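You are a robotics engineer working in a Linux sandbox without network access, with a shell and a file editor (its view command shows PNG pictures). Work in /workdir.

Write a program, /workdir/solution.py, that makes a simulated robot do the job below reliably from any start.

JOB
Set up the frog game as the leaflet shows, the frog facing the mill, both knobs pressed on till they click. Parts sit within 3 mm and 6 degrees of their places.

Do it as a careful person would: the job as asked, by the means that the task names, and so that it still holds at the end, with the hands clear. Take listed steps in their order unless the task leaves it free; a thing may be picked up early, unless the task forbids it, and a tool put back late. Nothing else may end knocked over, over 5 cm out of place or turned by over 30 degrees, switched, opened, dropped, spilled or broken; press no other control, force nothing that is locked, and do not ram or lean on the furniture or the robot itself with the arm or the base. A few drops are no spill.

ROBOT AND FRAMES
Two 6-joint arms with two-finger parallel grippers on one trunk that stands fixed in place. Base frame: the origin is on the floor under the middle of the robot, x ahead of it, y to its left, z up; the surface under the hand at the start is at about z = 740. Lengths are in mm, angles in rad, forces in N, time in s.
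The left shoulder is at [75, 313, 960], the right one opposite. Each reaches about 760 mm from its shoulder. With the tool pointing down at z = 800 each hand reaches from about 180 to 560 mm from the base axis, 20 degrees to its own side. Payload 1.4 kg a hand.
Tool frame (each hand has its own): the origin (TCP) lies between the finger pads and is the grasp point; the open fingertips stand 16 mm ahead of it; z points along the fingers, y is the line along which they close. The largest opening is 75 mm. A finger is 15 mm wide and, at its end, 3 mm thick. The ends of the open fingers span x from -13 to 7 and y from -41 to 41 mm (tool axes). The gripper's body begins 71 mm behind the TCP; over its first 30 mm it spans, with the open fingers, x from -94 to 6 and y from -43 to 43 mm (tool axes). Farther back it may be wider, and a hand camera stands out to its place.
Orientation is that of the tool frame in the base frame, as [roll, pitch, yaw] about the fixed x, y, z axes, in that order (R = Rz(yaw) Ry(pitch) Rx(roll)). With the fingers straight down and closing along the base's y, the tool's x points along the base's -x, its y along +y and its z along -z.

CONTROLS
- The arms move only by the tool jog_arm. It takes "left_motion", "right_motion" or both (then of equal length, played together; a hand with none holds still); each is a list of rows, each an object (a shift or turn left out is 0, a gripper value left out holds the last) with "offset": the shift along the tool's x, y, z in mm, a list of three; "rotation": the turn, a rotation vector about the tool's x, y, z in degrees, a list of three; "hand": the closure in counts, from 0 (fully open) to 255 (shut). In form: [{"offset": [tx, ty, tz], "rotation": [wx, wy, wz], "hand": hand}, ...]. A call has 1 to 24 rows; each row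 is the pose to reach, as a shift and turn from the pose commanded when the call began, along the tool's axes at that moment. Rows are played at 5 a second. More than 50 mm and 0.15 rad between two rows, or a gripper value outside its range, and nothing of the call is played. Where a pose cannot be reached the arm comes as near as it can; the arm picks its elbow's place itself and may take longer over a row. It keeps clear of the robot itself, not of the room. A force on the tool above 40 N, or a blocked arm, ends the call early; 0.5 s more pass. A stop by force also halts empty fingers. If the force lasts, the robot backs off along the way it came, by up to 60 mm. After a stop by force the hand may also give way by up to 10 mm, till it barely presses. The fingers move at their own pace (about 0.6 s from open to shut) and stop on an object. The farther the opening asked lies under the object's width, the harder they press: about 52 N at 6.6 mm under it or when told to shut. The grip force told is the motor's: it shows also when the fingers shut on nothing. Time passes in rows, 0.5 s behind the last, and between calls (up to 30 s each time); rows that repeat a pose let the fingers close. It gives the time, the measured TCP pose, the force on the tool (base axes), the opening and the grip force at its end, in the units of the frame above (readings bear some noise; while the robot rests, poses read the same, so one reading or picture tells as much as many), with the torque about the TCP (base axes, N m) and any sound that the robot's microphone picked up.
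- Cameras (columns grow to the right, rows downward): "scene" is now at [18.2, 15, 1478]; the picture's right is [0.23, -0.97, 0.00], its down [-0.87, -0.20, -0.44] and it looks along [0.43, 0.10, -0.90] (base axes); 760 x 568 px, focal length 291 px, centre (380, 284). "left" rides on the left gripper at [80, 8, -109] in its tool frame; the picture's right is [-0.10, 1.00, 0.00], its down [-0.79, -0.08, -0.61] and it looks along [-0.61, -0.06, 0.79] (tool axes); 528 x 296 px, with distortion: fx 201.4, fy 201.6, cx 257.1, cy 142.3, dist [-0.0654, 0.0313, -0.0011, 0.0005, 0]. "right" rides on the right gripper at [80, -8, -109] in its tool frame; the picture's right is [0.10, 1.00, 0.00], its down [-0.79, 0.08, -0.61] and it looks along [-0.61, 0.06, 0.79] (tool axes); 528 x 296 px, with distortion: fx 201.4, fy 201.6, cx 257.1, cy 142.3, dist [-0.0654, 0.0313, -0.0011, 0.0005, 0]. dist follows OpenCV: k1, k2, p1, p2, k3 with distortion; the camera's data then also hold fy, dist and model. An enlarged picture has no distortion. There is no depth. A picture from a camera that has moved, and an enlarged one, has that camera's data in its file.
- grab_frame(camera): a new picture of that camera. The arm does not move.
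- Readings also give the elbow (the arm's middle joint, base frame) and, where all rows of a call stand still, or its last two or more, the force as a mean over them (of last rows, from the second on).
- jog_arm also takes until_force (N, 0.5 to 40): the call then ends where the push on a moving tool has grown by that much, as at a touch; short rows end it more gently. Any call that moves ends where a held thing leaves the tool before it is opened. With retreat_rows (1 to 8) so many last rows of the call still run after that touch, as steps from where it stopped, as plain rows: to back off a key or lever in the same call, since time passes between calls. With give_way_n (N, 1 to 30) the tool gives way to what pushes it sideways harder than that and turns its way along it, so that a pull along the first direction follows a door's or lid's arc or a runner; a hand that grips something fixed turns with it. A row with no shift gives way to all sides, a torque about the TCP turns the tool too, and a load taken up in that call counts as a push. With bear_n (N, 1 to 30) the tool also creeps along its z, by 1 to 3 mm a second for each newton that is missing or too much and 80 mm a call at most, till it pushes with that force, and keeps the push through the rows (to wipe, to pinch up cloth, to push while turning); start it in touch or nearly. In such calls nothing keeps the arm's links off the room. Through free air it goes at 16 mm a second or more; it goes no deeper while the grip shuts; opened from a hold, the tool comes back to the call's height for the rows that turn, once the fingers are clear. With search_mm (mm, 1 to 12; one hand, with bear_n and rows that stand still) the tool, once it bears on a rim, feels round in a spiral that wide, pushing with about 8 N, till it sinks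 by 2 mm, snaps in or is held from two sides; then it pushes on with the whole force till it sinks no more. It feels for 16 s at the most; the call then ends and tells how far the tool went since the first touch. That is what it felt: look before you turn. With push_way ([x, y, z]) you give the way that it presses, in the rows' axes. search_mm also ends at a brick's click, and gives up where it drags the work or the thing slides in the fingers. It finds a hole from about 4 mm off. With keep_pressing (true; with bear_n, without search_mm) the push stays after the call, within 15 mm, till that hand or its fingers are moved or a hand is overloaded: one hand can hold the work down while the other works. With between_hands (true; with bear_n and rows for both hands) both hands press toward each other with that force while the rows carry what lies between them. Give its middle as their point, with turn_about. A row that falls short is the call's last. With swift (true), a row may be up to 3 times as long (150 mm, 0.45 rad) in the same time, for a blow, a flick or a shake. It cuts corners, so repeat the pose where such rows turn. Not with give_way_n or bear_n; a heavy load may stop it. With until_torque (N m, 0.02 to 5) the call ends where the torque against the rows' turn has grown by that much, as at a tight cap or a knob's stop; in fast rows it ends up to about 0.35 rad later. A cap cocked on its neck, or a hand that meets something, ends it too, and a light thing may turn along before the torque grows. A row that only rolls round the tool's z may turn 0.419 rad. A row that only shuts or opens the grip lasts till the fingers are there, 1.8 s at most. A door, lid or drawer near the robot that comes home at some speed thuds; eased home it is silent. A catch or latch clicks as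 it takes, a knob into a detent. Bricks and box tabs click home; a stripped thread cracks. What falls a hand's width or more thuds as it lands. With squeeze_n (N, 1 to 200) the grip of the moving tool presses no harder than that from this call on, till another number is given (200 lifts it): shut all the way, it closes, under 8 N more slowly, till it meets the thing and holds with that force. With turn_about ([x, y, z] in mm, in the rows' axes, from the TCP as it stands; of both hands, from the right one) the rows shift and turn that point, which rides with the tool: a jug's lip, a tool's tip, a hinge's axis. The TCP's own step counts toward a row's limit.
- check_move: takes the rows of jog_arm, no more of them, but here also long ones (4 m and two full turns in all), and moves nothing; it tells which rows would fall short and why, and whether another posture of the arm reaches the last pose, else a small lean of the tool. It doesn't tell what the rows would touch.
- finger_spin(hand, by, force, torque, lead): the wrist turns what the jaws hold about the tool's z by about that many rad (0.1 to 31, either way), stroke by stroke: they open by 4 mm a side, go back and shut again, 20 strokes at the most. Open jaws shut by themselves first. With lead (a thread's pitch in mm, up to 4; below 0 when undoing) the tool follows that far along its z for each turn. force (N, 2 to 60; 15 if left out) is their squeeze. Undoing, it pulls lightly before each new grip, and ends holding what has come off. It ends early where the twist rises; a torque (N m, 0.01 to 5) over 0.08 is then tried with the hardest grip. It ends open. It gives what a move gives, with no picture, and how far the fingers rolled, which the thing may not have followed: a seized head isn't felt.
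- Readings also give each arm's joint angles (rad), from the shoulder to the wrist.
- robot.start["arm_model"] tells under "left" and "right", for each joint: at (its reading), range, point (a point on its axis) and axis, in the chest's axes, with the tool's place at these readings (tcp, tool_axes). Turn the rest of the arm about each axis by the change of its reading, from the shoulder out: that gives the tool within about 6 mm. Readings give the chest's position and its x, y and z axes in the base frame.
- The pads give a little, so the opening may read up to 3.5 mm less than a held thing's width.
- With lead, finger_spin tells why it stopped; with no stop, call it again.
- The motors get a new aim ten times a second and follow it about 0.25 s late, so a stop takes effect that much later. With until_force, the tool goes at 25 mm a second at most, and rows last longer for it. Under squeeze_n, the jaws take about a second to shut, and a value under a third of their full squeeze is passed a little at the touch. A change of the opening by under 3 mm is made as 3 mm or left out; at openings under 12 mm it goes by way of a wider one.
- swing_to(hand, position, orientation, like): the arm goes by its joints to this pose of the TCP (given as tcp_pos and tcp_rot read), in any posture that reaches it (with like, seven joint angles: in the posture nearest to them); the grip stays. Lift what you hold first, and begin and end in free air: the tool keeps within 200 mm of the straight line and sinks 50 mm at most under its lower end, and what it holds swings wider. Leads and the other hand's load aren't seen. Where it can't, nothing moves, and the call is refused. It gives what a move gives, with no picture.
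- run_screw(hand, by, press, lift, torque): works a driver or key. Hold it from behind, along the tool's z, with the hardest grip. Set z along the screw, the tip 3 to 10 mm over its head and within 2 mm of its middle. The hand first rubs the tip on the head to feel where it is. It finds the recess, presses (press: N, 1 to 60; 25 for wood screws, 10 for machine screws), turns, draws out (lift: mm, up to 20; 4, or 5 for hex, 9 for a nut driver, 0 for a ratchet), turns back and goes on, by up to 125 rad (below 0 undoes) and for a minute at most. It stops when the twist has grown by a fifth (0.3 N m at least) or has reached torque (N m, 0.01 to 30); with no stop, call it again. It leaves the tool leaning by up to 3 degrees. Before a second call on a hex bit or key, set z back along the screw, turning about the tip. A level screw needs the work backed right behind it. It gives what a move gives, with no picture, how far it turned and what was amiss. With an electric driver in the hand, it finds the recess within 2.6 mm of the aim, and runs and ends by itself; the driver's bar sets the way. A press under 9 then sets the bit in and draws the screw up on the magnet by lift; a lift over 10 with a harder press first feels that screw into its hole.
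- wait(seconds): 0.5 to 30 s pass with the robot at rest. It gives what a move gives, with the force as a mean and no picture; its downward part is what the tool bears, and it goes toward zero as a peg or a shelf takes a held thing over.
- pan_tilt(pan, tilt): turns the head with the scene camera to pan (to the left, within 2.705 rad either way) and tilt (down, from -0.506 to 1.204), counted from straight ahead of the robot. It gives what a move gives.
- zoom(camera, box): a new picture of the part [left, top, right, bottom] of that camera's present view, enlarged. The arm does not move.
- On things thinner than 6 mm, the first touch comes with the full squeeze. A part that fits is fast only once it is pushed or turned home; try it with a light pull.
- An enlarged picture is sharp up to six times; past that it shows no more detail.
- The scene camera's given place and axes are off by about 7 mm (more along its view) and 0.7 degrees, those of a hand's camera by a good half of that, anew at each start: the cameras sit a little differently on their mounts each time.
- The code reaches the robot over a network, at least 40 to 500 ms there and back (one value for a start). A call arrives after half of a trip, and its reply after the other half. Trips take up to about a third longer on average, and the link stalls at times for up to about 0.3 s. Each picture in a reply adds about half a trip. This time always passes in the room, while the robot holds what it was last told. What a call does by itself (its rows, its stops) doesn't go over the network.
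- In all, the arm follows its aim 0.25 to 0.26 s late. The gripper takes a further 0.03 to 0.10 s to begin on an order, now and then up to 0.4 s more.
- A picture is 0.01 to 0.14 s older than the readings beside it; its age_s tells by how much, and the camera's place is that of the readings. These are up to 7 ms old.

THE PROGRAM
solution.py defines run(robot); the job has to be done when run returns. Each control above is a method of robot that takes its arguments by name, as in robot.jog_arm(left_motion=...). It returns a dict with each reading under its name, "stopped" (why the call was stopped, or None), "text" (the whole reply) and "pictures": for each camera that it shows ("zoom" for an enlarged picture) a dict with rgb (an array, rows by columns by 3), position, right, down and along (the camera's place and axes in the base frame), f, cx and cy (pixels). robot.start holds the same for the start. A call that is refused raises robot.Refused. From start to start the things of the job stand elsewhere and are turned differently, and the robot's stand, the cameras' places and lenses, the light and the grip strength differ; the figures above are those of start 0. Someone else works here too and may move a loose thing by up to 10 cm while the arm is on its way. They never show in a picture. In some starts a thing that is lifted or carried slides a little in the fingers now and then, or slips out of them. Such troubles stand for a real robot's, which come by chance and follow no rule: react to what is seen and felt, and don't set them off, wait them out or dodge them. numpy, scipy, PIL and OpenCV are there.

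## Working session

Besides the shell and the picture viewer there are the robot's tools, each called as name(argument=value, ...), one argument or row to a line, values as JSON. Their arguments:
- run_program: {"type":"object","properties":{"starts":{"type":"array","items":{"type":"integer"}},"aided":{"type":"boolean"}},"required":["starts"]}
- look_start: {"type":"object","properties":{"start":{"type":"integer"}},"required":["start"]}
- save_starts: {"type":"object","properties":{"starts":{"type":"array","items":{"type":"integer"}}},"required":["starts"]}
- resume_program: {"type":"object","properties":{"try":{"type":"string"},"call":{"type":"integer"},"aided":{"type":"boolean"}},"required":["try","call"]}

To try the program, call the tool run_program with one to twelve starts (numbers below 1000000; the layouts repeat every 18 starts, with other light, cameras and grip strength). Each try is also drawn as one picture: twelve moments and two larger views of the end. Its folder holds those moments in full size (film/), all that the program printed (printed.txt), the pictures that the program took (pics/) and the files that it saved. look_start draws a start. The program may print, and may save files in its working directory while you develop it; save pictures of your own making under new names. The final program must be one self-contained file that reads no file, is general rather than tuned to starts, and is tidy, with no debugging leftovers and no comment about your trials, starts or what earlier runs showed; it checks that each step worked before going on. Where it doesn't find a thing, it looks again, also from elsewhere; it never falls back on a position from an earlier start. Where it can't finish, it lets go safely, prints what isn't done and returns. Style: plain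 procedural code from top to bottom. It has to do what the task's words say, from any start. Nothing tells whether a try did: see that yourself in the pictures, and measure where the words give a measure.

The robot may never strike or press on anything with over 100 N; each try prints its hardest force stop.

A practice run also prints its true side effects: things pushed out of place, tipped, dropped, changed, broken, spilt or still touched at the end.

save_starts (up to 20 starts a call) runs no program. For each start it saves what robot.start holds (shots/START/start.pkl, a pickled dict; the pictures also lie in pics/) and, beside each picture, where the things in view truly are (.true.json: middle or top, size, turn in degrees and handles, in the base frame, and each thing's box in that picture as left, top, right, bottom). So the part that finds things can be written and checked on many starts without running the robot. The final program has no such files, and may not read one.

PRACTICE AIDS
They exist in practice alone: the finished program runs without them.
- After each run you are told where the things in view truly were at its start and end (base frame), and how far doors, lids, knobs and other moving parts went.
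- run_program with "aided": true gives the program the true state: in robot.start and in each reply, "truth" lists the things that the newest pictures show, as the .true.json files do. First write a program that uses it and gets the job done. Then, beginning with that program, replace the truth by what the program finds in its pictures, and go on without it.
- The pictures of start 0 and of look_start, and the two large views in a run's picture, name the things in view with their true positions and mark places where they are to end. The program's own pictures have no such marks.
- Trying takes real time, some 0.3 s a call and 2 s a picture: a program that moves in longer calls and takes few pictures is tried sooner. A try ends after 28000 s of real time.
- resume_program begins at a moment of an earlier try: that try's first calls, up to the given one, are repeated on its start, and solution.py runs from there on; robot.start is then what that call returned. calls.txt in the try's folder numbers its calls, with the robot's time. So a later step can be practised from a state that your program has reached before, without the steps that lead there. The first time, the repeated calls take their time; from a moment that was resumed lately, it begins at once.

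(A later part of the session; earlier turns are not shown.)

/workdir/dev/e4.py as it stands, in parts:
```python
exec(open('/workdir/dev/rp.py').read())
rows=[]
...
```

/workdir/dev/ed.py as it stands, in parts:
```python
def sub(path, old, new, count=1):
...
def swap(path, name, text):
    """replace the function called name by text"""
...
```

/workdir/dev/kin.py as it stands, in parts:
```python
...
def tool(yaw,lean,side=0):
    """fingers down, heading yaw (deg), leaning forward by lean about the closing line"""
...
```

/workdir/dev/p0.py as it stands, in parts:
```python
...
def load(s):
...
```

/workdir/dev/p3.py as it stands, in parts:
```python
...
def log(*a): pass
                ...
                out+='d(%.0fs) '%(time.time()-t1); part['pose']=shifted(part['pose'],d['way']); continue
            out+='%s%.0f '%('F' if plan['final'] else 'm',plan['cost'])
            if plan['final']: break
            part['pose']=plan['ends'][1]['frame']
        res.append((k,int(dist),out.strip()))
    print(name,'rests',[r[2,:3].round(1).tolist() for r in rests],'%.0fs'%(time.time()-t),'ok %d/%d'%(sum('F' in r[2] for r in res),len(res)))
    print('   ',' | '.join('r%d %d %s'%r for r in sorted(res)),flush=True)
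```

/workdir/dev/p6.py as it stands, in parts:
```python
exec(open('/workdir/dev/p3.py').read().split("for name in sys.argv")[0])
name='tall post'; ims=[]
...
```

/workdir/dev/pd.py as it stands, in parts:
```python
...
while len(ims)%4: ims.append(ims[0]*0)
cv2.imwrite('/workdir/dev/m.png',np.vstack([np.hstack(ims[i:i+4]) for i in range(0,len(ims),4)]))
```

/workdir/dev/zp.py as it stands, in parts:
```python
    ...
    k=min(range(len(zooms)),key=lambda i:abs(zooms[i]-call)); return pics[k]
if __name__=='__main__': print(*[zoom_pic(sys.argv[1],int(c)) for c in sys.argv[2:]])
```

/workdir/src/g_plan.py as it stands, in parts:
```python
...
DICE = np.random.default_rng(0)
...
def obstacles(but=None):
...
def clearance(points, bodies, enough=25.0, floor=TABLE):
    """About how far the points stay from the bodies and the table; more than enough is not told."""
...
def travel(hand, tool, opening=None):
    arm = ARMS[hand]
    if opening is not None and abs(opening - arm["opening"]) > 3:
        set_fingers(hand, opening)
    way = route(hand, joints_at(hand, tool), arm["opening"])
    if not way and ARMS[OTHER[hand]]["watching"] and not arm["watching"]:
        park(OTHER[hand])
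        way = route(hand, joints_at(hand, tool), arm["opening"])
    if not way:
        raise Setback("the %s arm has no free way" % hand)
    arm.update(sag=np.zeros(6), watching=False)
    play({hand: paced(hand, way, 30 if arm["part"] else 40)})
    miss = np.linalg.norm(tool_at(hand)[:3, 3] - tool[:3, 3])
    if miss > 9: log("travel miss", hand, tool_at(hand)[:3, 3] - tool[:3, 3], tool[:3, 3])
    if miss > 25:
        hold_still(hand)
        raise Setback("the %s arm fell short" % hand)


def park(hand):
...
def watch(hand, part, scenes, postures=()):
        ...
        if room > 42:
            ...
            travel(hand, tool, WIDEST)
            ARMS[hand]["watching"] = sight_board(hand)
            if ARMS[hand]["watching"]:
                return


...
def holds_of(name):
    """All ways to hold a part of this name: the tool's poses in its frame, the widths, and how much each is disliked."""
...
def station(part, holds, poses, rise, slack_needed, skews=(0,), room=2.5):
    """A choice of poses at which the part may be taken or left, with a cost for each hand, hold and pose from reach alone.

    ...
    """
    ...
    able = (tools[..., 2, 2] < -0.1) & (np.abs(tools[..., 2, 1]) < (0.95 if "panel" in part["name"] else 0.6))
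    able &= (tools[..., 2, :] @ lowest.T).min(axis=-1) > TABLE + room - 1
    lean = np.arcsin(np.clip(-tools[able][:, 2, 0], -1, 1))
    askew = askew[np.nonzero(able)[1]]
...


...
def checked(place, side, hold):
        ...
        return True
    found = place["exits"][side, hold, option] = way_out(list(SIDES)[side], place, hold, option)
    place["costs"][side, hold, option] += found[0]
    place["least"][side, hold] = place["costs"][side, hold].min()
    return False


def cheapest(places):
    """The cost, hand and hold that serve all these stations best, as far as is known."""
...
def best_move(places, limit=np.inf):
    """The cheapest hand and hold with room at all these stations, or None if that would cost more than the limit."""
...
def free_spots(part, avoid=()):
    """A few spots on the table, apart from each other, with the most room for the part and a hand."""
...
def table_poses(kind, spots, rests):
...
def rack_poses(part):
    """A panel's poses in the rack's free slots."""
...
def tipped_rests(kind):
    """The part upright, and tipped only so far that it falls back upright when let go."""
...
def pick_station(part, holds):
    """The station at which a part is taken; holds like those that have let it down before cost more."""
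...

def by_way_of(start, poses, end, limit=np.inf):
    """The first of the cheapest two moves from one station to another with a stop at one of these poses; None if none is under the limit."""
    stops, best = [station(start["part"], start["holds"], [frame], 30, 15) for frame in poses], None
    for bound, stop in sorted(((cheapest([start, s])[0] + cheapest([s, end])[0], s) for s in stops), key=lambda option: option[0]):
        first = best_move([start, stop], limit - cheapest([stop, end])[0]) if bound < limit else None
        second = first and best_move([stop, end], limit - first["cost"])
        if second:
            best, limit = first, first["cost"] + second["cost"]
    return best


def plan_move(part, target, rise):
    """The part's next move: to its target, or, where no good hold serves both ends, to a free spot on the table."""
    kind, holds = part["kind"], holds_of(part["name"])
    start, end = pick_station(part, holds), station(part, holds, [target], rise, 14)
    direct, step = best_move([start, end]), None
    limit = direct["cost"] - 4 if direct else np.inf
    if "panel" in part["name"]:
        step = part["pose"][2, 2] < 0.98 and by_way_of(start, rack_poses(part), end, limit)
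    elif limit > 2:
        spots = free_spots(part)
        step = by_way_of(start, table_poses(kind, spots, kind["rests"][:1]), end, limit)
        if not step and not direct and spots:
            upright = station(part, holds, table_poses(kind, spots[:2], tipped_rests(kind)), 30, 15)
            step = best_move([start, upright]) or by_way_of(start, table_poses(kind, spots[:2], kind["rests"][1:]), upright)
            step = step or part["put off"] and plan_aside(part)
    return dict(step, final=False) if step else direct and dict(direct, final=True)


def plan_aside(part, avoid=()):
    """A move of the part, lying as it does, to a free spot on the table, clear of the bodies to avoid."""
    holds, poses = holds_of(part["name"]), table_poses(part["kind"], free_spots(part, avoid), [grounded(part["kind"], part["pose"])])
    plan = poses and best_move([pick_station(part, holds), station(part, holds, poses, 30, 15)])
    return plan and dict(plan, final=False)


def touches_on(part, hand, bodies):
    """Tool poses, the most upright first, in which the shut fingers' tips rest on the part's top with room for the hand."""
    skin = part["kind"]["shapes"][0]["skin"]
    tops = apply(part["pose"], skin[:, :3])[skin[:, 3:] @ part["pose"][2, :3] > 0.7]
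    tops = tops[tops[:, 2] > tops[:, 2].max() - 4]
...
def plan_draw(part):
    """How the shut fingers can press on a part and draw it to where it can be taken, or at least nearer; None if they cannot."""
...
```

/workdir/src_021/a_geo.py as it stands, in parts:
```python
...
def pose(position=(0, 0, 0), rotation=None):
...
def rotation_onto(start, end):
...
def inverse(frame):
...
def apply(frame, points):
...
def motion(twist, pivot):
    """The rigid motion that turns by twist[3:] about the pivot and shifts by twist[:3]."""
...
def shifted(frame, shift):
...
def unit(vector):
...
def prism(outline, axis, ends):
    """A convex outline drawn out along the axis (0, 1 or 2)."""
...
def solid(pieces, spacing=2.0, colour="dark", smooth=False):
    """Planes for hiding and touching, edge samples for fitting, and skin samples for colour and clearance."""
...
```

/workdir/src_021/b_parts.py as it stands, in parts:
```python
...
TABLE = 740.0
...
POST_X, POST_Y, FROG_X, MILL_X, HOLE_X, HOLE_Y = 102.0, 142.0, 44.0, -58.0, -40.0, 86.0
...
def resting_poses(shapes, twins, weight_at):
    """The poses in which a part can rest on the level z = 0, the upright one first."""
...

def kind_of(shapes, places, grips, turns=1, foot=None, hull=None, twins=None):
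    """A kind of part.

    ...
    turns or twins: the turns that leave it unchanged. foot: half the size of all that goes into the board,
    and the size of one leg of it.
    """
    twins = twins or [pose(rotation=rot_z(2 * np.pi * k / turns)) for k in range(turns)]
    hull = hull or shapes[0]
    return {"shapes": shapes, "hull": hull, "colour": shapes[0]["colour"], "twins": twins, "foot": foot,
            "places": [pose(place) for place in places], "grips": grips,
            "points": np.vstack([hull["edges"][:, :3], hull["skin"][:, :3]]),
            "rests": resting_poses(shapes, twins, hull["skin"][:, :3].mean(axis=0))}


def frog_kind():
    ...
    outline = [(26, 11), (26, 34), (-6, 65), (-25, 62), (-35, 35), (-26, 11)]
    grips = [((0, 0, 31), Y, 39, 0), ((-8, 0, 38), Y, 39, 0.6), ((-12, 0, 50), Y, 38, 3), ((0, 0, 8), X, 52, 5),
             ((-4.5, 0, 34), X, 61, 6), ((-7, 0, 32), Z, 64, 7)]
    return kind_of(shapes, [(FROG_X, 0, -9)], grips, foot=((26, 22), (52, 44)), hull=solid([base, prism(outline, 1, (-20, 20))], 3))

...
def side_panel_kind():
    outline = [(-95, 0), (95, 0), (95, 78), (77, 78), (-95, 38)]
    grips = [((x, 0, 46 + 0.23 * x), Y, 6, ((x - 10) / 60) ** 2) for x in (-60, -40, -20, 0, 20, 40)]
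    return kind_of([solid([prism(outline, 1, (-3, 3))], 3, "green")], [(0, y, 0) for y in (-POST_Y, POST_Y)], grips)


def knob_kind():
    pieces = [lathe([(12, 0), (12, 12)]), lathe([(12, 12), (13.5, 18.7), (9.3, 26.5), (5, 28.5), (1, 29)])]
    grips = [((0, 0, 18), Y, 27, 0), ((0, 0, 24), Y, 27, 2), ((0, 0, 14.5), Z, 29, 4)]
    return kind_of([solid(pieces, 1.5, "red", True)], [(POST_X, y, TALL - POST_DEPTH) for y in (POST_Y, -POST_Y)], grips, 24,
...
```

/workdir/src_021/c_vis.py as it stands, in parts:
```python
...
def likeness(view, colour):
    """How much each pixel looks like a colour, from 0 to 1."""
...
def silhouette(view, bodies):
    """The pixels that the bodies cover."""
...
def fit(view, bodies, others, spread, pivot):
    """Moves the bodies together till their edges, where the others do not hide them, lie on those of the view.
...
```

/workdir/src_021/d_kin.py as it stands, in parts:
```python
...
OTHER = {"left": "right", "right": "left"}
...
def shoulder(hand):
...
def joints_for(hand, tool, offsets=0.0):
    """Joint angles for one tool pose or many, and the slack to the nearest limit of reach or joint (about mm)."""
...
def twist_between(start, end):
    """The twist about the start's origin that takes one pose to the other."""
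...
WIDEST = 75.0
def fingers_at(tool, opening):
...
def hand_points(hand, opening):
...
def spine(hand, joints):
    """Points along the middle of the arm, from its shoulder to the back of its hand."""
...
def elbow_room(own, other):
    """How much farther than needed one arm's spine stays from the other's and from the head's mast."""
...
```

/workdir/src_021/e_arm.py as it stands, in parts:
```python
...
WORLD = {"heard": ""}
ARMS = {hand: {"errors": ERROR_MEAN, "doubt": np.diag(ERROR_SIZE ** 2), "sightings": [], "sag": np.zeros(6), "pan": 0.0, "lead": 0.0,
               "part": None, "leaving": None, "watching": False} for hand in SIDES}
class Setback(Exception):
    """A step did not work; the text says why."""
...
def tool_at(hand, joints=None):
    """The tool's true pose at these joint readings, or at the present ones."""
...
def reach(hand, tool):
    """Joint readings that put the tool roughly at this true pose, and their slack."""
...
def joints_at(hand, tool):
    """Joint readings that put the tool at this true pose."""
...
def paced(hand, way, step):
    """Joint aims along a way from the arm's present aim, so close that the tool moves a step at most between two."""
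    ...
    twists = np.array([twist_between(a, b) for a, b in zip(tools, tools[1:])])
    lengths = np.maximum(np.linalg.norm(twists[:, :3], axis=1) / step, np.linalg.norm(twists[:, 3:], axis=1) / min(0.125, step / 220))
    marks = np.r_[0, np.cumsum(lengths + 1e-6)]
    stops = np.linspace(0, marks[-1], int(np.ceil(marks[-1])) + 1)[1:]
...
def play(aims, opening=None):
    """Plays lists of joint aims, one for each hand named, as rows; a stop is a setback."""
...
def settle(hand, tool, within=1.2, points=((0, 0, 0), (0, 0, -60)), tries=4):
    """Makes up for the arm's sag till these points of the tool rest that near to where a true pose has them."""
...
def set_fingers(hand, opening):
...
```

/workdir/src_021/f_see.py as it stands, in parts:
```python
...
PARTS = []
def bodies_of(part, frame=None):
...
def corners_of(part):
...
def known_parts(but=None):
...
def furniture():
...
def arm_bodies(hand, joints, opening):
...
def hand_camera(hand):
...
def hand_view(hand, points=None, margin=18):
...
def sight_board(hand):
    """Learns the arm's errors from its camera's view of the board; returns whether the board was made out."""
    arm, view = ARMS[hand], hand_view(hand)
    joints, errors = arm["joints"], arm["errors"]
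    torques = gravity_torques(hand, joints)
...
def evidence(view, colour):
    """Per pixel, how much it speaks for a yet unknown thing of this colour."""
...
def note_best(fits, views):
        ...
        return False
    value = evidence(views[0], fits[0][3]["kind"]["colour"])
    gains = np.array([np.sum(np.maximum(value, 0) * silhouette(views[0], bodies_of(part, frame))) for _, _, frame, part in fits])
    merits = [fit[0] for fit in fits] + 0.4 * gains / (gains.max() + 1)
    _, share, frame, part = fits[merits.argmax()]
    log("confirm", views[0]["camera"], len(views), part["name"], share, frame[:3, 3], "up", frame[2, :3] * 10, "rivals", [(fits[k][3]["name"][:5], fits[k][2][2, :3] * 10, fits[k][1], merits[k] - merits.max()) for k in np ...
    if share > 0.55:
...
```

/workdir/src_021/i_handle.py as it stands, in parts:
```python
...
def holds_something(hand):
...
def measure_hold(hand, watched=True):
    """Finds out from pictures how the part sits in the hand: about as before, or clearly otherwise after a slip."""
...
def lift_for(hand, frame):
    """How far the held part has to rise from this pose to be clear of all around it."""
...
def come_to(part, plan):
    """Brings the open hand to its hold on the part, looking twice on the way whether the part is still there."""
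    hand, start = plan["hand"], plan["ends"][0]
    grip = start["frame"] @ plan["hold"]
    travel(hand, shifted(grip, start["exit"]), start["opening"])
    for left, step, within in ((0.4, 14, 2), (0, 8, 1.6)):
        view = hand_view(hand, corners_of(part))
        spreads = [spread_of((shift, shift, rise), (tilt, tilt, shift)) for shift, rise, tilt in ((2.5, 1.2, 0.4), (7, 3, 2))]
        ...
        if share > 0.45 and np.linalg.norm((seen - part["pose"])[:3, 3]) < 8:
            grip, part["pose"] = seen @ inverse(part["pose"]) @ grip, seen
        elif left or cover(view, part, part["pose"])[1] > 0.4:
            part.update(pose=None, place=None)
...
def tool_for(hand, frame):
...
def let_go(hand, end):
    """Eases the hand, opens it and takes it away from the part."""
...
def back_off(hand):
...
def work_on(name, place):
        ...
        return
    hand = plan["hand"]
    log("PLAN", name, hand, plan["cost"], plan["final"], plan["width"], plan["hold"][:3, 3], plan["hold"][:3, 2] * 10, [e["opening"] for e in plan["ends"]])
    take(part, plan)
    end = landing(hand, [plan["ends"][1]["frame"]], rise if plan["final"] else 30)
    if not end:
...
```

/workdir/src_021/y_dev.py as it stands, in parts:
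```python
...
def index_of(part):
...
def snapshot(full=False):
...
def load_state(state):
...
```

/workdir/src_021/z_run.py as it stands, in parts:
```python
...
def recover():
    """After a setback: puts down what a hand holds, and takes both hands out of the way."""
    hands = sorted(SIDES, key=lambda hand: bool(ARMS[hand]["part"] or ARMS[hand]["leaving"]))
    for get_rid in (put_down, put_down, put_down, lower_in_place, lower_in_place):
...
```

```bash
cd /workdir; cat src/h_board.py
```

```text
# ---------------------------------------------------------------- getting ready, and sliding the board

WORK_X = 375.0  # with the board's middle here, the arms reach its back posts
# Poses from which the left hand's camera looks at the board to learn the arm's errors: (x, y, z) from the board, yaw, lean.
LOOKS = [((-200, 175, 150), -2.0, 0.4), ((-140, 255, 170), -1.9, -0.4), ((-270, 45, 100), -1.5, -0.2), ((-200, 45, 110), 0.5, -0.3),
         ((-120, 95, 100), 0.4, 0.9), ((30, 35, 110), -0.3, 0.7), ((50, 245, 170), -1.0, 0.8)]


def get_ready(robot):
    pictures = robot.start["pictures"]
    WORLD.update({"robot": robot, "scene error": np.eye(4), "gains": {name: grey_gains(view_of(pictures[name])) for name in pictures}})
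    take_readings(robot.start)
    for hand, arm in ARMS.items():
        view = view_of(pictures[hand])
        arm["mount"] = {"pose": inverse(arm["read"]) @ view["pose"], "f": 0.97 * view["f"], "centre": view["centre"], "size": view["size"]}
        set_errors(hand, ERROR_MEAN)
        hold_still(hand)
    PARTS[:] = [{"name": name, "kind": kind, "pose": None, "place": None, "unsure": False, "chosen": False, "put off": False,
                 "clicked": False, "tried": []} for name, kind in KINDS.items() for _ in kind["places"]]


def survey():
    """Finds the board, which also puts the scene camera's pose right, and the parts."""
    for hand in SIDES:
        park(hand)
    for pan, tilt in ((0.0, 1.03), (0.15, 0.92), (-0.15, 1.12)):
        WORLD["robot"].pan_tilt(pan=pan, tilt=tilt)
        WORLD["overview"] = dict(view_of(WORLD["robot"].grab_frame(camera="scene")["pictures"]["scene"]), camera="scene")
        seen = find_board(scene_view(None))
        if seen is not None:
            WORLD["board"] = WORLD["home"] = pose((seen[0, 3], seen[1, 3], TABLE + BOARD_HEIGHT), rot_z(heading(seen)))
            WORLD["scene error"] = WORLD["board"] @ inverse(seen)
            WORLD["overview"]["pose"] = WORLD["scene error"] @ WORLD["overview"]["pose"]
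            find_leaflet()
            find_parts(scene_view(None))
            return
    raise Setback("the board is not to be seen")


def learn_arm(hand):
    """Shows the board to the hand's camera from several sides, to learn how the arm's readings err."""
    side = SIDES[hand]
    for offset, yaw, lean in LOOKS:
        tool = upright_tool(WORLD["board"][:3, 3] + np.multiply(offset, (1, side, 1)), side * yaw, lean)
        if reach(hand, tool)[1] > 5:
            travel(hand, tool, WIDEST)
            sight_board(hand)
    park(hand)


def slide_board(goal, grips):
    """Slides the board to the goal in strokes; grips holds the tools' poses in the board's frame.

    The wrists are soft, so each arm is told the force it has to bring, which grows while the board lags.
    The board sticks when it is nudged, so all strokes are long ones.
    """
    way = unit(goal[:3, 3] - WORLD["board"][:3, 3])
    forces = dict.fromkeys(SIDES, 3.0)
    for _ in range(12):
        before = WORLD["board"]
        twist = twist_between(before, goal)
        left = twist[:3] @ way
        if left < 5:
            break
        boards = [motion(twist * share, before[:3, 3]) @ before for share in np.linspace(0, 1 / np.ceil(left / 50), 4)]
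        aims = {hand: paced(hand, [pushing(hand, board @ grips[hand], forces[hand] * way) for board in boards], 6) for hand in SIDES}
        count = max(map(len, aims.values()))
        play({hand: [rows[(k + 1) * len(rows) // count - 1 if k else 0] for k in range(count)] for hand, rows in aims.items()})
        gone = np.mean([(tool_at(hand) - before @ grips[hand])[:3, 3] @ way for hand in SIDES])
        move_board(shifted(before, gone * way))
        follow_board(3)
        for hand in SIDES:
            place = (WORLD["board"] @ grips[hand])[:3, 3]
            log("slide", hand, forces[hand], ARMS[hand]["force"], twist_between(WORLD["board"] @ grips[hand], tool_at(hand)) * [1, 1, 1, 57, 57, 57])
            miss = place - tool_at(hand)[:3, 3]
            if np.linalg.norm(miss) > 20:
                raise Setback("the %s hand slipped off the board" % hand)
            if abs(miss[2]) > 4:
                ARMS[hand]["sag"] = ARMS[hand]["sag"] + np.linalg.solve(joint_rates(hand, ARMS[hand]["joints"]), np.r_[miss * Z, ORIGIN])
            forces[hand] += np.clip(0.2 * ((boards[-1] @ grips[hand])[:3, 3] - place) @ way, -3, 3)
    play({hand: paced(hand, [pushing(hand, WORLD["board"] @ grips[hand])], 6) for hand in SIDES})


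def reach_for_board(grips, opening, back):
    """Brings both hands down to their grips on the board, this much short of them."""
    for hand in SIDES:
        travel(hand, shifted(WORLD["board"] @ grips[hand], back + 55 * Z), opening)
        sight_board(hand)
    follow_board()
    for hand in SIDES:
        tool = shifted(WORLD["board"] @ grips[hand], back)
        move(hand, [shifted(tool, 28 * Z)])
        settle(hand, shifted(tool, 28 * Z))
        move(hand, [shifted(tool, 16 * Z)], 8)
        settle(hand, shifted(tool, 16 * Z))
        move(hand, [tool], 6)


def leave_board(back):
    tools = {hand: shifted(tool_at(hand), back) for hand in SIDES}
    play({hand: paced(hand, straight(hand, [tool, shifted(tool, 60 * Z)]), 10) for hand, tool in tools.items()})
    for hand in SIDES:
        park(hand)


def pull_board():
    """Draws the board toward the robot by the front walls of its two front post sockets."""
    grips = {hand: upright_tool((3.7 - BOARD_HALF[0], side * (POST_Y + 4), 0), -side * np.pi / 2, 0.3) @ pose((-2, 0, -6.5))
             for hand, side in SIDES.items()}
    reach_for_board(grips, 22, 0 * X)
    for hand in SIDES:
        set_fingers(hand, 0)
        log("pinch", ARMS[hand]["opening"])
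    try:
        if not all(3 < arm["opening"] < 11 for arm in ARMS.values()):
            raise Setback("the fingers missed the board's wall")
        slide_board(shifted(WORLD["home"], (WORK_X - WORLD["home"][0, 3]) * X), grips)
    finally:
        for hand in SIDES:
            set_fingers(hand, 22)
        leave_board(0 * X)


def board_is_home():
    return np.linalg.norm((WORLD["board"] - WORLD["home"])[:3, 3]) < 20


def push_board():
    """Pushes the board back to where it lay, with shut fingers on its front face."""
    grips = {hand: pose((-BOARD_HALF[0] - 2.5, side * 135, -22), rot_y(-0.22)) @ upright_tool((0, 0, 0), -side * np.pi / 2, 0.15)
             @ pose((-2, 0, -16)) for hand, side in SIDES.items()}
    reach_for_board(grips, 0, -7 * X)
    try:
        slide_board(WORLD["home"], grips)
    finally:
        leave_board(-10 * X)
```

```bash
cd /workdir; cat > dev/ed1.py <<'E'
exec(open('/workdir/dev/ed.py').read())
# --- pacing
sub('e_arm.py','''    lengths = np.maximum(np.linalg.norm(twists[:, :3], axis=1) / step, np.linalg.norm(twists[:, 3:], axis=1) / min(0.125, step / 220))
''','''    lengths = np.max([np.linalg.norm(twists[:, :3], axis=1) / step, np.linalg.norm(twists[:, 3:], axis=1) / min(0.125, step / 220),
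                      np.abs(np.diff(fine, axis=0)).max(axis=1) / 0.15], axis=0)
''')
sub('g_plan.py','''    play({hand: paced(hand, way, 30 if arm["part"] else 40)})
''','''    play({hand: paced(hand, way, 30 if arm["part"] else 40) + way[-1:] * 2})
''')
# --- sightings
sub('f_see.py','''    arm, view = ARMS[hand], hand_view(hand)
    joints, errors''','''    if unit((hand_camera(hand) - WORLD["board"])[:3, 3])[2] < 0.2:
        return False
    arm, view = ARMS[hand], hand_view(hand)
    joints, errors''')
sub('g_plan.py','''            ARMS[hand]["watching"] = sight_board(hand)
''','''            ARMS[hand]["watching"] = sight_board(hand) or not ARMS[other]["part"]
''')
# --- false finds
sub('f_see.py','''    value = evidence(views[0], fits[0][3]["kind"]["colour"])
    gains = np.array([np.sum(np.maximum(value, 0) * silhouette(views[0], bodies_of(part, frame))) for _, _, frame, part in fits])
    merits = [fit[0] for fit in fits] + 0.4 * gains / (gains.max() + 1)
    _, share, frame, part = fits[merits.argmax()]
''','''    colour = fits[0][3]["kind"]["colour"]
    values = np.maximum([evidence(views[0], colour), likeness(views[0], colour) - 0.4], 0)
    new, whole = np.array([np.sum(values * silhouette(views[0], bodies_of(part, frame)), axis=(1, 2)) for _, _, frame, part in fits]).T
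    merits = [fit[0] for fit in fits] + 0.4 * new / (new.max() + 1)
    _, share, frame, part = fits[merits.argmax()]
    log("newness", (new / (whole + 1))[merits.argmax()])
    share *= (new > 0.25 * whole)[merits.argmax()]
''')
# --- parts
sub('b_parts.py','''def kind_of(shapes, places, grips, turns=1, foot=None, hull=None, twins=None):''','''def kind_of(shapes, places, grips, turns=1, foot=None, hull=None, twins=None, ups=()):''')
sub('b_parts.py','''    and the size of one leg of it.
    """''','''    and the size of one leg of it. ups: directions that point up in further poses in which it rests.
    """''')
sub('b_parts.py','''    return {"shapes": shapes, "hull": hull, "colour": shapes[0]["colour"], "twins": twins, "foot": foot,
            "places": [pose(place) for place in places], "grips": grips,
            "points": np.vstack([hull["edges"][:, :3], hull["skin"][:, :3]]),
            "rests": resting_poses(shapes, twins, hull["skin"][:, :3].mean(axis=0))}
''','''    rests = resting_poses(shapes, twins, hull["skin"][:, :3].mean(axis=0))
    for tilt in (pose(rotation=rotation_onto(up, Z)) for up in ups):
        rests.append(shifted(tilt, -min(apply(tilt, shape["corners"])[:, 2].min() for shape in shapes) * Z))
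    return {"shapes": shapes, "hull": hull, "colour": shapes[0]["colour"], "twins": twins, "foot": foot, "rests": rests,
            "places": [pose(place) for place in places], "grips": grips, "points": np.vstack([hull["edges"][:, :3], hull["skin"][:, :3]])}
''')
sub('b_parts.py','''((0, 0, 8), X, 52, 5),
             ((-4.5, 0, 34), X, 61, 6), ((-7, 0, 32), Z, 64, 7)]
    return kind_of(shapes, [(FROG_X, 0, -9)], grips, foot=((26, 22), (52, 44)), hull=solid([base, prism(outline, 1, (-20, 20))], 3))''',
'''((0, 0, 6), X, 52, 5),
             ((12, 0, 6), Y, 44, 4), ((-12, 0, 6), Y, 44, 4), ((-4.5, 0, 34), X, 61, 6), ((-7, 0, 32), Z, 64, 7)]
    return kind_of(shapes, [(FROG_X, 0, -9)], grips, foot=((26, 22), (52, 44)), hull=solid([base, prism(outline, 1, (-20, 20))], 3),
                   ups=[(x, side * y, z) for x, y, z in ((-0.62, 0.3, -0.72), (-0.78, 0.19, -0.6)) for side in (1, -1)])''')
sub('b_parts.py','''for x in (-60, -40, -20, 0, 20, 40)]
''','''for x in (-60, -40, -20, 0, 20, 40)]
    grips += [((x, 0, 30 + 0.116 * x), Z - 0.116 * X, 60 + 0.23 * x, 6) for x in (-70, -45, -20)]
''')
sub('b_parts.py','''((0, 0, 24), Y, 27, 2), ((0, 0, 14.5), Z, 29, 4)]''','''((0, 0, 24), Y, 27, 2), ((0, 0, 14.5), Z, 29, 4), ((0, 0, 5), Y, 24, 5)]''')
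# --- planner
swap('g_plan.py','way_out','''
def way_out(hand, tool, width, own, bodies, needed):
    """The best way for the open hand to and from a hold on one body, with the needed room to the others: (cost, opening, that way's shift)."""
    best = (np.inf, None, None)
    for margin, dislike in ((22, 0.0), (12, 0.8)):
        opening = min(WIDEST, width + margin)
        points = apply(tool, hand_points(hand, opening))
        at_hold = clearance(points, bodies, 12)
        if at_hold < needed or clearance(points, [own], 4, 0) < 1:
            continue
        for upward, length in ((0.4, 75), (0.0, 75), (1.0, 60), (0.2, 40)):
            way, room = length * unit(upward * Z - (1 - upward) * tool[:3, 2]), at_hold
            if dislike + 15 / length + ((12 - room) / 4) ** 2 >= best[0] or reach(hand, shifted(tool, way))[1] < 4:
                continue
            for share in (0.15, 0.35, 0.6, 1):
                if room >= needed:
                    room = min(room, clearance(points + share * way, bodies, 12))
                    room *= clearance(points + share * way, [own], 4, 0) >= 1
            if room >= needed:
                best = min(best, (dislike + 15 / length + ((12 - room) / 4) ** 2, opening, way), key=lambda option: option[0])
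    return best
''')
sub('g_plan.py','''    found = place["exits"][side, hold, option] = way_out(list(SIDES)[side], place, hold, option)
''','''    tool, own = place["frames"][option] @ place["holds"]["tools"][hold], (place["part"]["kind"]["hull"], place["poses"][option])
    found = place["exits"][side, hold, option] = way_out(list(SIDES)[side], tool, place["holds"]["widths"][hold], own, place["bodies"], place["room"])
''')
swap('g_plan.py','by_way_of','''
def by_way_of(start, poses, end, limit=np.inf):
    """The first of the cheapest two moves from one station to another with a stop at one of these poses; None if none is under the limit."""
    stops, best = [station(start["part"], start["holds"], [frame], 30, 15) for frame in poses], None
    for stop in sorted(stops, key=lambda stop: cheapest([start, stop])[0] + cheapest([stop, end])[0]):
        onward = cheapest([stop, end])[0]
        first = onward < limit and best_move([start, stop], limit - onward)
        second = first and best_move([stop, end], limit - first["cost"])
        if second:
            best, limit = first, first["cost"] + second["cost"]
    return best


def unlike_moves(place, hand, most=14):
    """The cheapest few moves of one hand that have room at a station and are unlike each other."""
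    place = dict(place, costs=place["costs"].copy(), least=place["least"].copy(), exits=dict(place["exits"]))
    place["least"][list(SIDES).index(OTHER[hand])] = np.inf
    moves = []
    while len(moves) < most and (move := best_move([place])):
        apart = place["holds"]["tools"][:, None] - place["part"]["kind"]["twins"] @ move["hold"]
        place["least"][:, np.linalg.norm(apart[..., :3, :] / (1, 1, 1, 18), axis=(2, 3)).min(axis=1) < 0.5] = np.inf
        moves.append(move)
    return moves


@functools.cache
def tools_in_air(hand):
    """Tool poses of all turns, well within the hand's reach, in the free air between both arms."""
    tools = np.tile(np.eye(4), (20000, 1, 1))
    tools[:, :3, :3], tools[:, :3, 3] = Rotation.random(len(tools), 1).as_matrix(), DICE.uniform((330, -100, 960), (520, 100, 1090), (len(tools), 3))
    return tools[joints_for(hand, tools)[1] > 35]


def plan_meeting(part, giving, takings):
    """How the other hand can take the part out of one hold in mid-air, by one of these moves; None if it cannot."""
    giver, taker, twins = giving["hand"], OTHER[giving["hand"]], part["kind"]["twins"]
    frames, fingers = tools_in_air(giver) @ inverse(giving["hold"]), fingers_at(giving["hold"], giving["width"])
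    takings = [dict(taking, hold=twin @ taking["hold"]) for taking in takings if taking["hand"] == taker for twin in twins[::1 + len(twins) // 9]]
    for taking in sorted(takings, key=lambda taking: taking["cost"] + 4 * taking["hold"][:3, 2] @ giving["hold"][:3, 2]):
        if clearance(apply(taking["hold"], hand_points(taker, taking["width"])), fingers, 5, -999) < 4:
            continue
        joints, slacks = zip(*(reach(move["hand"], frames @ move["hold"]) for move in (giving, taking)))
        costs = np.where(np.min(slacks, axis=0) > 30, np.sum(np.square(joints)[..., 3:] / (2, 1, 5), axis=(0, 2)), np.inf)
        for k in [k for k in np.argsort(costs)[:8] if costs[k] < np.inf]:
            if elbow_room(spine(giver, joints[0][k]), spine(taker, joints[1][k])) < 8:
                continue
            ways = [way_out(move["hand"], frames[k] @ move["hold"], move["width"], (part["kind"]["hull"], frames[k]),
                            obstacles(part) + arm_bodies(other["hand"], joints_at(other["hand"], frames[k] @ other["hold"]), other["width"]), 3)
                    for move, other in ((giving, taking), (taking, giving))]
            ends = [{"frame": frames[k], "opening": opening, "exit": way} for _, opening, way in ways]
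            if ways[0][0] + ways[1][0] < np.inf:
                return dict(taking, cost=taking["cost"] + costs[k] + ways[0][0] + ways[1][0], ends=ends[1:] + taking["ends"], release=ends[0])
    return None


def by_both_hands(start, end):
    """The cheapest pick at one station from which the other hand can take over the part for another station; None if there is none."""
    takings, best = [move for hand in SIDES for move in unlike_moves(end, hand)], (np.inf, None)
    for giving in sorted((move for hand in SIDES for move in unlike_moves(start, hand)), key=lambda move: move["cost"]):
        taking = giving["cost"] + 3 < best[0] and plan_meeting(start["part"], giving, takings)
        if taking and giving["cost"] + taking["cost"] < best[0]:
            best = (giving["cost"] + taking["cost"], dict(giving, takings=takings))
    return best[1]
''')
swap('g_plan.py','plan_move','''
def plan_move(part, target, rise):
    """The part's next move: to its target, or, where no good hold serves both ends, to a free spot, or from hand to hand."""
    kind, holds = part["kind"], holds_of(part["name"])
    start, end = pick_station(part, holds), station(part, holds, [target], rise, 14)
    direct, step = best_move([start, end]), None
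    limit = direct["cost"] - 4 if direct else np.inf
    if "panel" in part["name"]:
        poses = rack_poses(part) if part["pose"][2, 2] < 0.98 else []
    else:
        poses = table_poses(kind, free_spots(part), kind["rests"][:1]) if limit > 2 else []
    step = by_way_of(start, poses, end, limit)
    if not step and not direct and "panel" not in part["name"]:
        step = best_move([start, station(part, holds, table_poses(kind, free_spots(part)[:2], tipped_rests(kind)), 30, 15)])
    if not step and not direct:
        direct = by_both_hands(start, end)
        step = not direct and poses and by_both_hands(start, station(part, holds, poses, 30, 15))
    if not step and not direct and part["put off"]:
        step = plan_aside(part)
    return dict(step, final=False) if step else direct and dict(direct, final=True)
''')
# --- handling
sub('i_handle.py','''    grip = start["frame"] @ plan["hold"]
    travel(hand, shifted(grip, start["exit"]), start["opening"])
''','''    grip = start["frame"] @ plan["hold"]
    hold = inverse(part["pose"]) @ grip
    travel(hand, shifted(grip, start["exit"]), start["opening"])
''')
sub('i_handle.py','''            grip, part["pose"] = seen @ inverse(part["pose"]) @ grip, seen
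''','''            grip, part["pose"] = seen @ hold, seen
''')
swap('i_handle.py','take','''
def grasp(part, plan):
    """Shuts the fingers on the part as planned; returns the tool's pose for that."""
    hand, grip = plan["hand"], come_to(part, plan)
    arm = ARMS[hand]
    # The shutting fingers centre the part and turn it flat; in their own plane it stays where it is.
    miss = twist_between(np.eye(4), inverse(tool_at(hand)) @ grip) * (1, 0, 1, 0, 1, 0)
    set_fingers(hand, 0)
    log("grasp", arm["opening"], plan["width"])
    if not -4.5 < arm["opening"] - plan["width"] < 6.5:
        part["unsure"] = True
        raise Setback("the fingers did not get the %s as planned" % part["name"])
    part["place"] = None
    arm.update(part=part, hold=motion(miss, np.zeros(3)) @ inverse(plan["hold"]), leaving=None,
               width=max(plan["width"], arm["opening"]))
    return grip


def take(part, plan):
    """Picks the part up and checks how it sits in the hand; if that cannot be made out, it is put back."""
    part["tried"].append((plan["hand"], plan["hold"]))
    hand, grip = plan["hand"], grasp(part, plan)
    move(hand, [shifted(grip, 12 * Z), shifted(grip, lift_for(hand, grip @ ARMS[hand]["hold"]) * Z)], 8)
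    try:
        measure_hold(hand, False)
    except Setback:
        if holds_something(hand):
            move(hand, [shifted(grip, 3 * Z)], 5)
            let_go(hand, plan["ends"][0])
            part["pose"] = None
        raise


def hand_over(giver, takings):
    """Holds the part out in mid-air and lets the other hand take it by one of these moves; returns that move."""
    arm, part = ARMS[giver], ARMS[giver]["part"]
    for _ in range(3):
        plan = plan_meeting(part, {"hand": giver, "hold": inverse(arm["hold"]), "width": arm["width"]}, takings)
        if not plan:
            raise Setback("the %s cannot be handed over as it sits in the hand" % part["name"])
        frame = plan["ends"][0]["frame"]
        log("HANDOVER", part["name"], plan["cost"], frame[:3, 3], (frame @ inverse(arm["hold"]))[:3, 2] * 10, (frame @ plan["hold"])[:3, 2] * 10, plan["hold"][:3, 3], plan["width"])
        travel(giver, tool_for(giver, frame))
        settle(giver, tool_for(giver, frame), 2)
        measure_hold(giver, False)
        if np.linalg.norm(corners_of(part) - apply(frame, part["kind"]["hull"]["corners"]), axis=1).max() < 6:
            break
    plan["ends"][0]["frame"] = part["pose"]
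    grasp(part, plan)
    arm.update(part=None, leaving=plan["release"])
    back_off(giver)
    park(giver)
    measure_hold(plan["hand"], False)
    return plan
''')
sub('i_handle.py','''    hand = plan["hand"]
    log("PLAN", name, hand, plan["cost"], plan["final"], plan["width"], plan["hold"][:3, 3], plan["hold"][:3, 2] * 10, [e["opening"] for e in plan["ends"]])
    take(part, plan)
    end = landing''','''    log("PLAN", name, plan["hand"], plan["cost"], plan["final"], plan["width"], plan["hold"][:3, 3], plan["hold"][:3, 2] * 10, [e["opening"] for e in plan["ends"]], "takings" in plan)
    take(part, plan)
    if "takings" in plan:
        plan.update(hand_over(plan["hand"], plan["takings"]))
    hand = plan["hand"]
    end = landing''')
sub('z_run.py','''key=lambda hand: bool(ARMS[hand]["part"] or ARMS[hand]["leaving"]))''','''key=lambda hand: (bool(ARMS[hand]["part"]), bool(ARMS[hand]["leaving"])))''')
E
python dev/ed1.py && sh dev/build.sh
python - <<'E'
s=open('/workdir/dev/p3.py').read()
s=s.replace("""            out+='%s%.0f '%('F' if plan['final'] else 'm',plan['cost'])
""","""            if 'takings' in plan:
                t1=time.time(); tk=plan_meeting(part,plan,plan['takings']); out+='h%.0f/%.0f>'%(plan['cost'],tk['cost']); plan.update(tk)
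            out+='%s%.0f '%('F' if plan['final'] else 'm',plan['cost'])
""")
open('/workdir/dev/p3.py','w').write(s)
E
(timeout 550 python dev/p3.py 12 frog knob > dev/o1.txt 2>&1 &  timeout 550 python dev/p3.py 10 "side panel" "tall post" > dev/o2.txt 2>&1; wait); cut -c1-900 dev/o1.txt dev/o2.txt
```

```text
2648 solution.py
frog rests [[0.0, 0.0, 1.0], [1.0, 0.0, 0.2], [0.0, 1.0, -0.1], [0.0, -1.0, -0.1], [-0.7, 0.0, -0.7], [-0.6, 0.3, -0.7], [-0.6, -0.3, -0.7], [-0.8, 0.2, -0.6], [-0.8, -0.2, -0.6]] 12s ok 12/12
    r1 644 h5/4>F4 | r1 681 h11/13>m13 F1 | r2 613 m21 F1 | r2 621 h10/5>F5 | r3 526 m14 F1 | r3 609 h10/13>F13 | r4 598 m18 F2 | r4 682 h6/5>F5 | r5 545 h4/5>F5 | r6 664 h8/6>F6 | r7 684 h13/6>F6 | r8 661 h7/6>F6
knob rests [[0.0, 0.0, 1.0], [1.0, 0.0, 0.1], [0.9, 0.0, -0.5], [0.4, 0.1, -0.9]] 42s ok 11/11
    r1 296 F6 | r1 297 F6 | r1 309 F6 | r1 327 F6 | r2 283 h3/7>F7 | r2 344 h10/5>F5 | r2 357 F11 | r2 448 h3/7>F7 | r3 344 h6/5>F5 | r3 371 h4/6>F6 | r3 538 h6/5>F5
side panel rests [[0.0, 0.0, 1.0], [0.0, 1.0, 0.0], [-0.0, -1.0, 0.0]] 58s ok 0/9
    r1 542 d(1s) d(1s) d(1s) d(1s) d(1s) d(1s) | r1 572 d(1s) d(0s) d(1s) d(1s) d(0s) d(1s) | r1 614 d(1s) d(1s) d(1s) d(1s) d(1s) d(1s) | r1 671 d(1s) d(1s) d(0s) d(0s) d(0s) d(0s) | r2 317 d(1s) d(1s) d(0s) d(0s) d(0s) d(0s) | r2 598 d(0s) d(0s) d(1s) d(0s) d(1s) d(0s) | r2 622 d(0s) d(1s) d(1s) d(1s) d(1s) d(1s) | r2 638 d(1s) d(1s) d(1s) d(1s) d(1s) d(1s) | r2 679 d(1s) d(1s) d(1s) d(1s) d(1s) d(1s)
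tall post rests [[0.0, 0.0, 1.0], [1.0, 0.0, 0.0]] 87s ok 7/9
    r1 408 m12 F2 | r1 486 m12 F4 | r1 561 m12 F4 | r1 572 m12 F4 | r1 613 d(1s) d(1s) h10/5>F5 | r1 651 d(2s) d(1s) h13/8>F8 | r1 658 d(1s) X | r1 680 X | r1 697 d(1s) h7/6>F6
```

```bash
cd /workdir; cat > dev/ed2.py <<'E'
exec(open('/workdir/dev/ed.py').read())
sub('b_parts.py','''    grips += [((x, 0, 30 + 0.116 * x), Z - 0.116 * X, 60 + 0.23 * x, 6) for x in (-70, -45, -20)]
''','''    grips += [((x, y, 30 + 0.116 * x), Z - 0.116 * X, 60 + 0.23 * x, 6) for x in (-70, -45, -20) for y in (-3.7, 3.7)]
''')
sub('g_plan.py','''> TABLE + room - 1
''','''> TABLE + room - 2
''')
sub('g_plan.py','''        at_hold = clearance(points, bodies, 12)
''','''        at_hold = clearance(points, bodies, 12, TABLE - 1.5)
''')
E
python dev/ed2.py && sh dev/build.sh
python - <<'E'
s=open('/workdir/dev/p3.py').read()
s=s.replace("""        res.append((k,int(dist),out.strip()))
""","""        res.append((k,int(dist),out.strip()+('' if 'F' in out and 'd' not in out else ' #%d'%n)))
        if 'F' not in out or 'd' in out: part['pose']=f; pickle.dump((snapshot(True),index_of(part),place),open('/tmp/case_%s_%d.pkl'%(name.replace(' ',''),n),'wb'))
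""")
open('/workdir/dev/p3.py','w').write(s)
E
(timeout 570 python dev/p3.py 14 "side panel" "short post" > dev/o1.txt 2>&1 &  timeout 570 python dev/p3.py 24 "tall post" bridge > dev/o2.txt 2>&1; wait); cut -c1-1100 dev/o1.txt dev/o2.txt
```

```text
2648 solution.py
side panel rests [[0.0, 0.0, 1.0], [0.0, 1.0, 0.0], [-0.0, -1.0, 0.0]] 45s ok 9/13
    r1 542 h14/3>F3 | r1 572 d(1s) d(0s) d(1s) d(1s) d(1s) d(1s) #0 | r1 614 d(1s) d(1s) d(1s) h15/10>F10 #2 | r1 632 d(1s) d(1s) d(1s) d(0s) h13/8>F8 #12 | r1 638 d(0s) d(1s) h17/15>F15 #10 | r1 671 d(1s) d(0s) h13/1>F1 #4 | r2 317 h13/2>F2 | r2 534 X #11 | r2 598 d(1s) d(0s) d(0s) d(0s) d(1s) d(0s) #3 | r2 622 d(0s) d(1s) d(0s) d(0s) h16/12>F12 #5 | r2 627 d(1s) d(1s) d(1s) d(1s) d(1s) d(1s) #13 | r2 638 d(1s) d(1s) d(1s) h15/3>F3 #1 | r2 679 d(1s) d(1s) d(1s) d(1s) d(0s) h15/3>F3 #7
short post rests [[0.0, 0.0, 1.0], [1.0, 0.0, 0.0], [-0.0, 0.0, -1.0]] 22s ok 13/13
    r1 238 h4/7>F7 | r1 247 F13 | r1 269 m15 F1 | r1 365 m18 F1 | r1 369 F7 | r1 403 h5/3>F3 | r2 232 h3/4>F4 | r2 287 h2/4>F4 | r2 292 h2/4>F4 | r2 293 h3/4>F4 | r2 309 h2/4>F4 | r2 405 h2/4>F4 | r2 412 h2/5>F5
tall post rests [[0.0, 0.0, 1.0], [1.0, 0.0, 0.0]] 133s ok 19/22
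    r1 465 m18 F4 | r1 470 m10 F2 | r1 493 m12 F4 | r1 495 m11 F2 | r1 496 F16 | r1 510 m10 F4 | r1 571 F10 | r1 577 h8/4>F4 | r1 586 h5/5>F5 | r1 598 h6/6>F6 | r1 632 F14 | r1 633 h9/4>F4 | r1 652 h8/4>F4 | r1 669 X #10 | r1 673 d(1s) d(1s) F7 #5 | r1 674 d(1s) h7/4>F4 #1 | r1 679 X #12 | r1 689 d(1s) h8/6>F6 #20 | r1 705 X #16 | r1 710 d(1s) d(1s) h14/3>F3 #23 | r1 751 d(1s) d(0s) F12 #3 | r1 768 d(1s) d(1s) h17/6>F6 #14
bridge rests [[0.0, 0.0, 1.0], [1.0, 0.0, 0.0], [0.0, 0.1, -1.0]] 32s ok 24/24
    r1 390 h6/3>F3 | r1 401 h6/3>F3 | r1 425 m21 F1 | r1 433 m12 F1 | r1 462 m21 F1 | r1 497 h8/3>F3 | r1 498 h9/2>F2 | r1 503 m13 F1 | r1 505 m11 F1 | r1 510 h8/5>F5 | r1 542 h9/2>F2 | r1 567 h11/3>F3 | r2 389 h2/5>F5 | r2 422 h2/5>F5 | r2 442 h2/5>F5 | r2 479 h4/2>F2 | r2 481 h2/5>F5 | r2 496 h3/5>F5 | r2 509 h4/2>F2 | r2 538 h4/5>F5 | r2 547 h6/4>F4 | r2 604 h5/2>F2 | r2 655 h4/4>F4 | r2 688 h5/4>F4
```

```bash
cd /workdir; cat > dev/p7.py <<'E'
# top view of saved planner cases
exec(open('/workdir/dev/rp.py').read())
def log(*a): pass
def top(part,marks=()):
    im=np.full((360,680,3),255,np.uint8)
    def px(p): p=np.atleast_2d(p); return np.c_[340-p[:,1]/2,(860-p[:,0])/2].astype(np.int32)
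    def poly(pts,c): cv2.fillConvexPoly(im,cv2.convexHull(px(pts)),c)
    if 'leaflet' in WORLD: poly(WORLD['leaflet']['corners'],(200,200,200))
    for s,f in furniture():
        for pc in s['pieces']: poly(apply(f,pc),(150,200,230))
    for p in known_parts(): poly(corners_of(p),(0,0,255) if p is part else (120,120,60))
    for h in SIDES:
        for r in (560,): cv2.circle(im,tuple(map(int,px(shoulder(h))[0])),r//2,(0,0,0),1)
    for m in marks: cv2.polylines(im,[px(m)],False,(255,0,255),1)
    return im
if __name__=='__main__':
    ims=[]
    for a in sys.argv[1:]:
        st,k,place=pickle.load(open('/tmp/case_%s.pkl'%a,'rb')); WORLD.clear(); load_state(st); part=PARTS[k]; marks=[apply(part['pose'],part['kind']['hull']['middle'])]; f=part['pose']
        for _ in range(4):
            if best_move([pick_station(part,holds_of(part['name']))]): break
            d=plan_draw(part)
            if not d: break
            part['pose']=shifted(part['pose'],d['way']); marks.append(marks[-1]+d['way'])
        part['pose']=f
        im=top(part,[np.array(marks)]); cv2.putText(im,a,(5,350),0,0.6,(0,0,0),1); ims.append(im)
    ims+=[ims[0]*0]*(len(ims)%2)
    cv2.imwrite('/workdir/dev/m.png',np.vstack([np.hstack(ims[i:i+2]) for i in range(0,len(ims),2)]))
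E
python dev/p7.py tallpost_10 tallpost_12 tallpost_16 sidepanel_0 sidepanel_3 sidepanel_11
```

```text
(no output)
```

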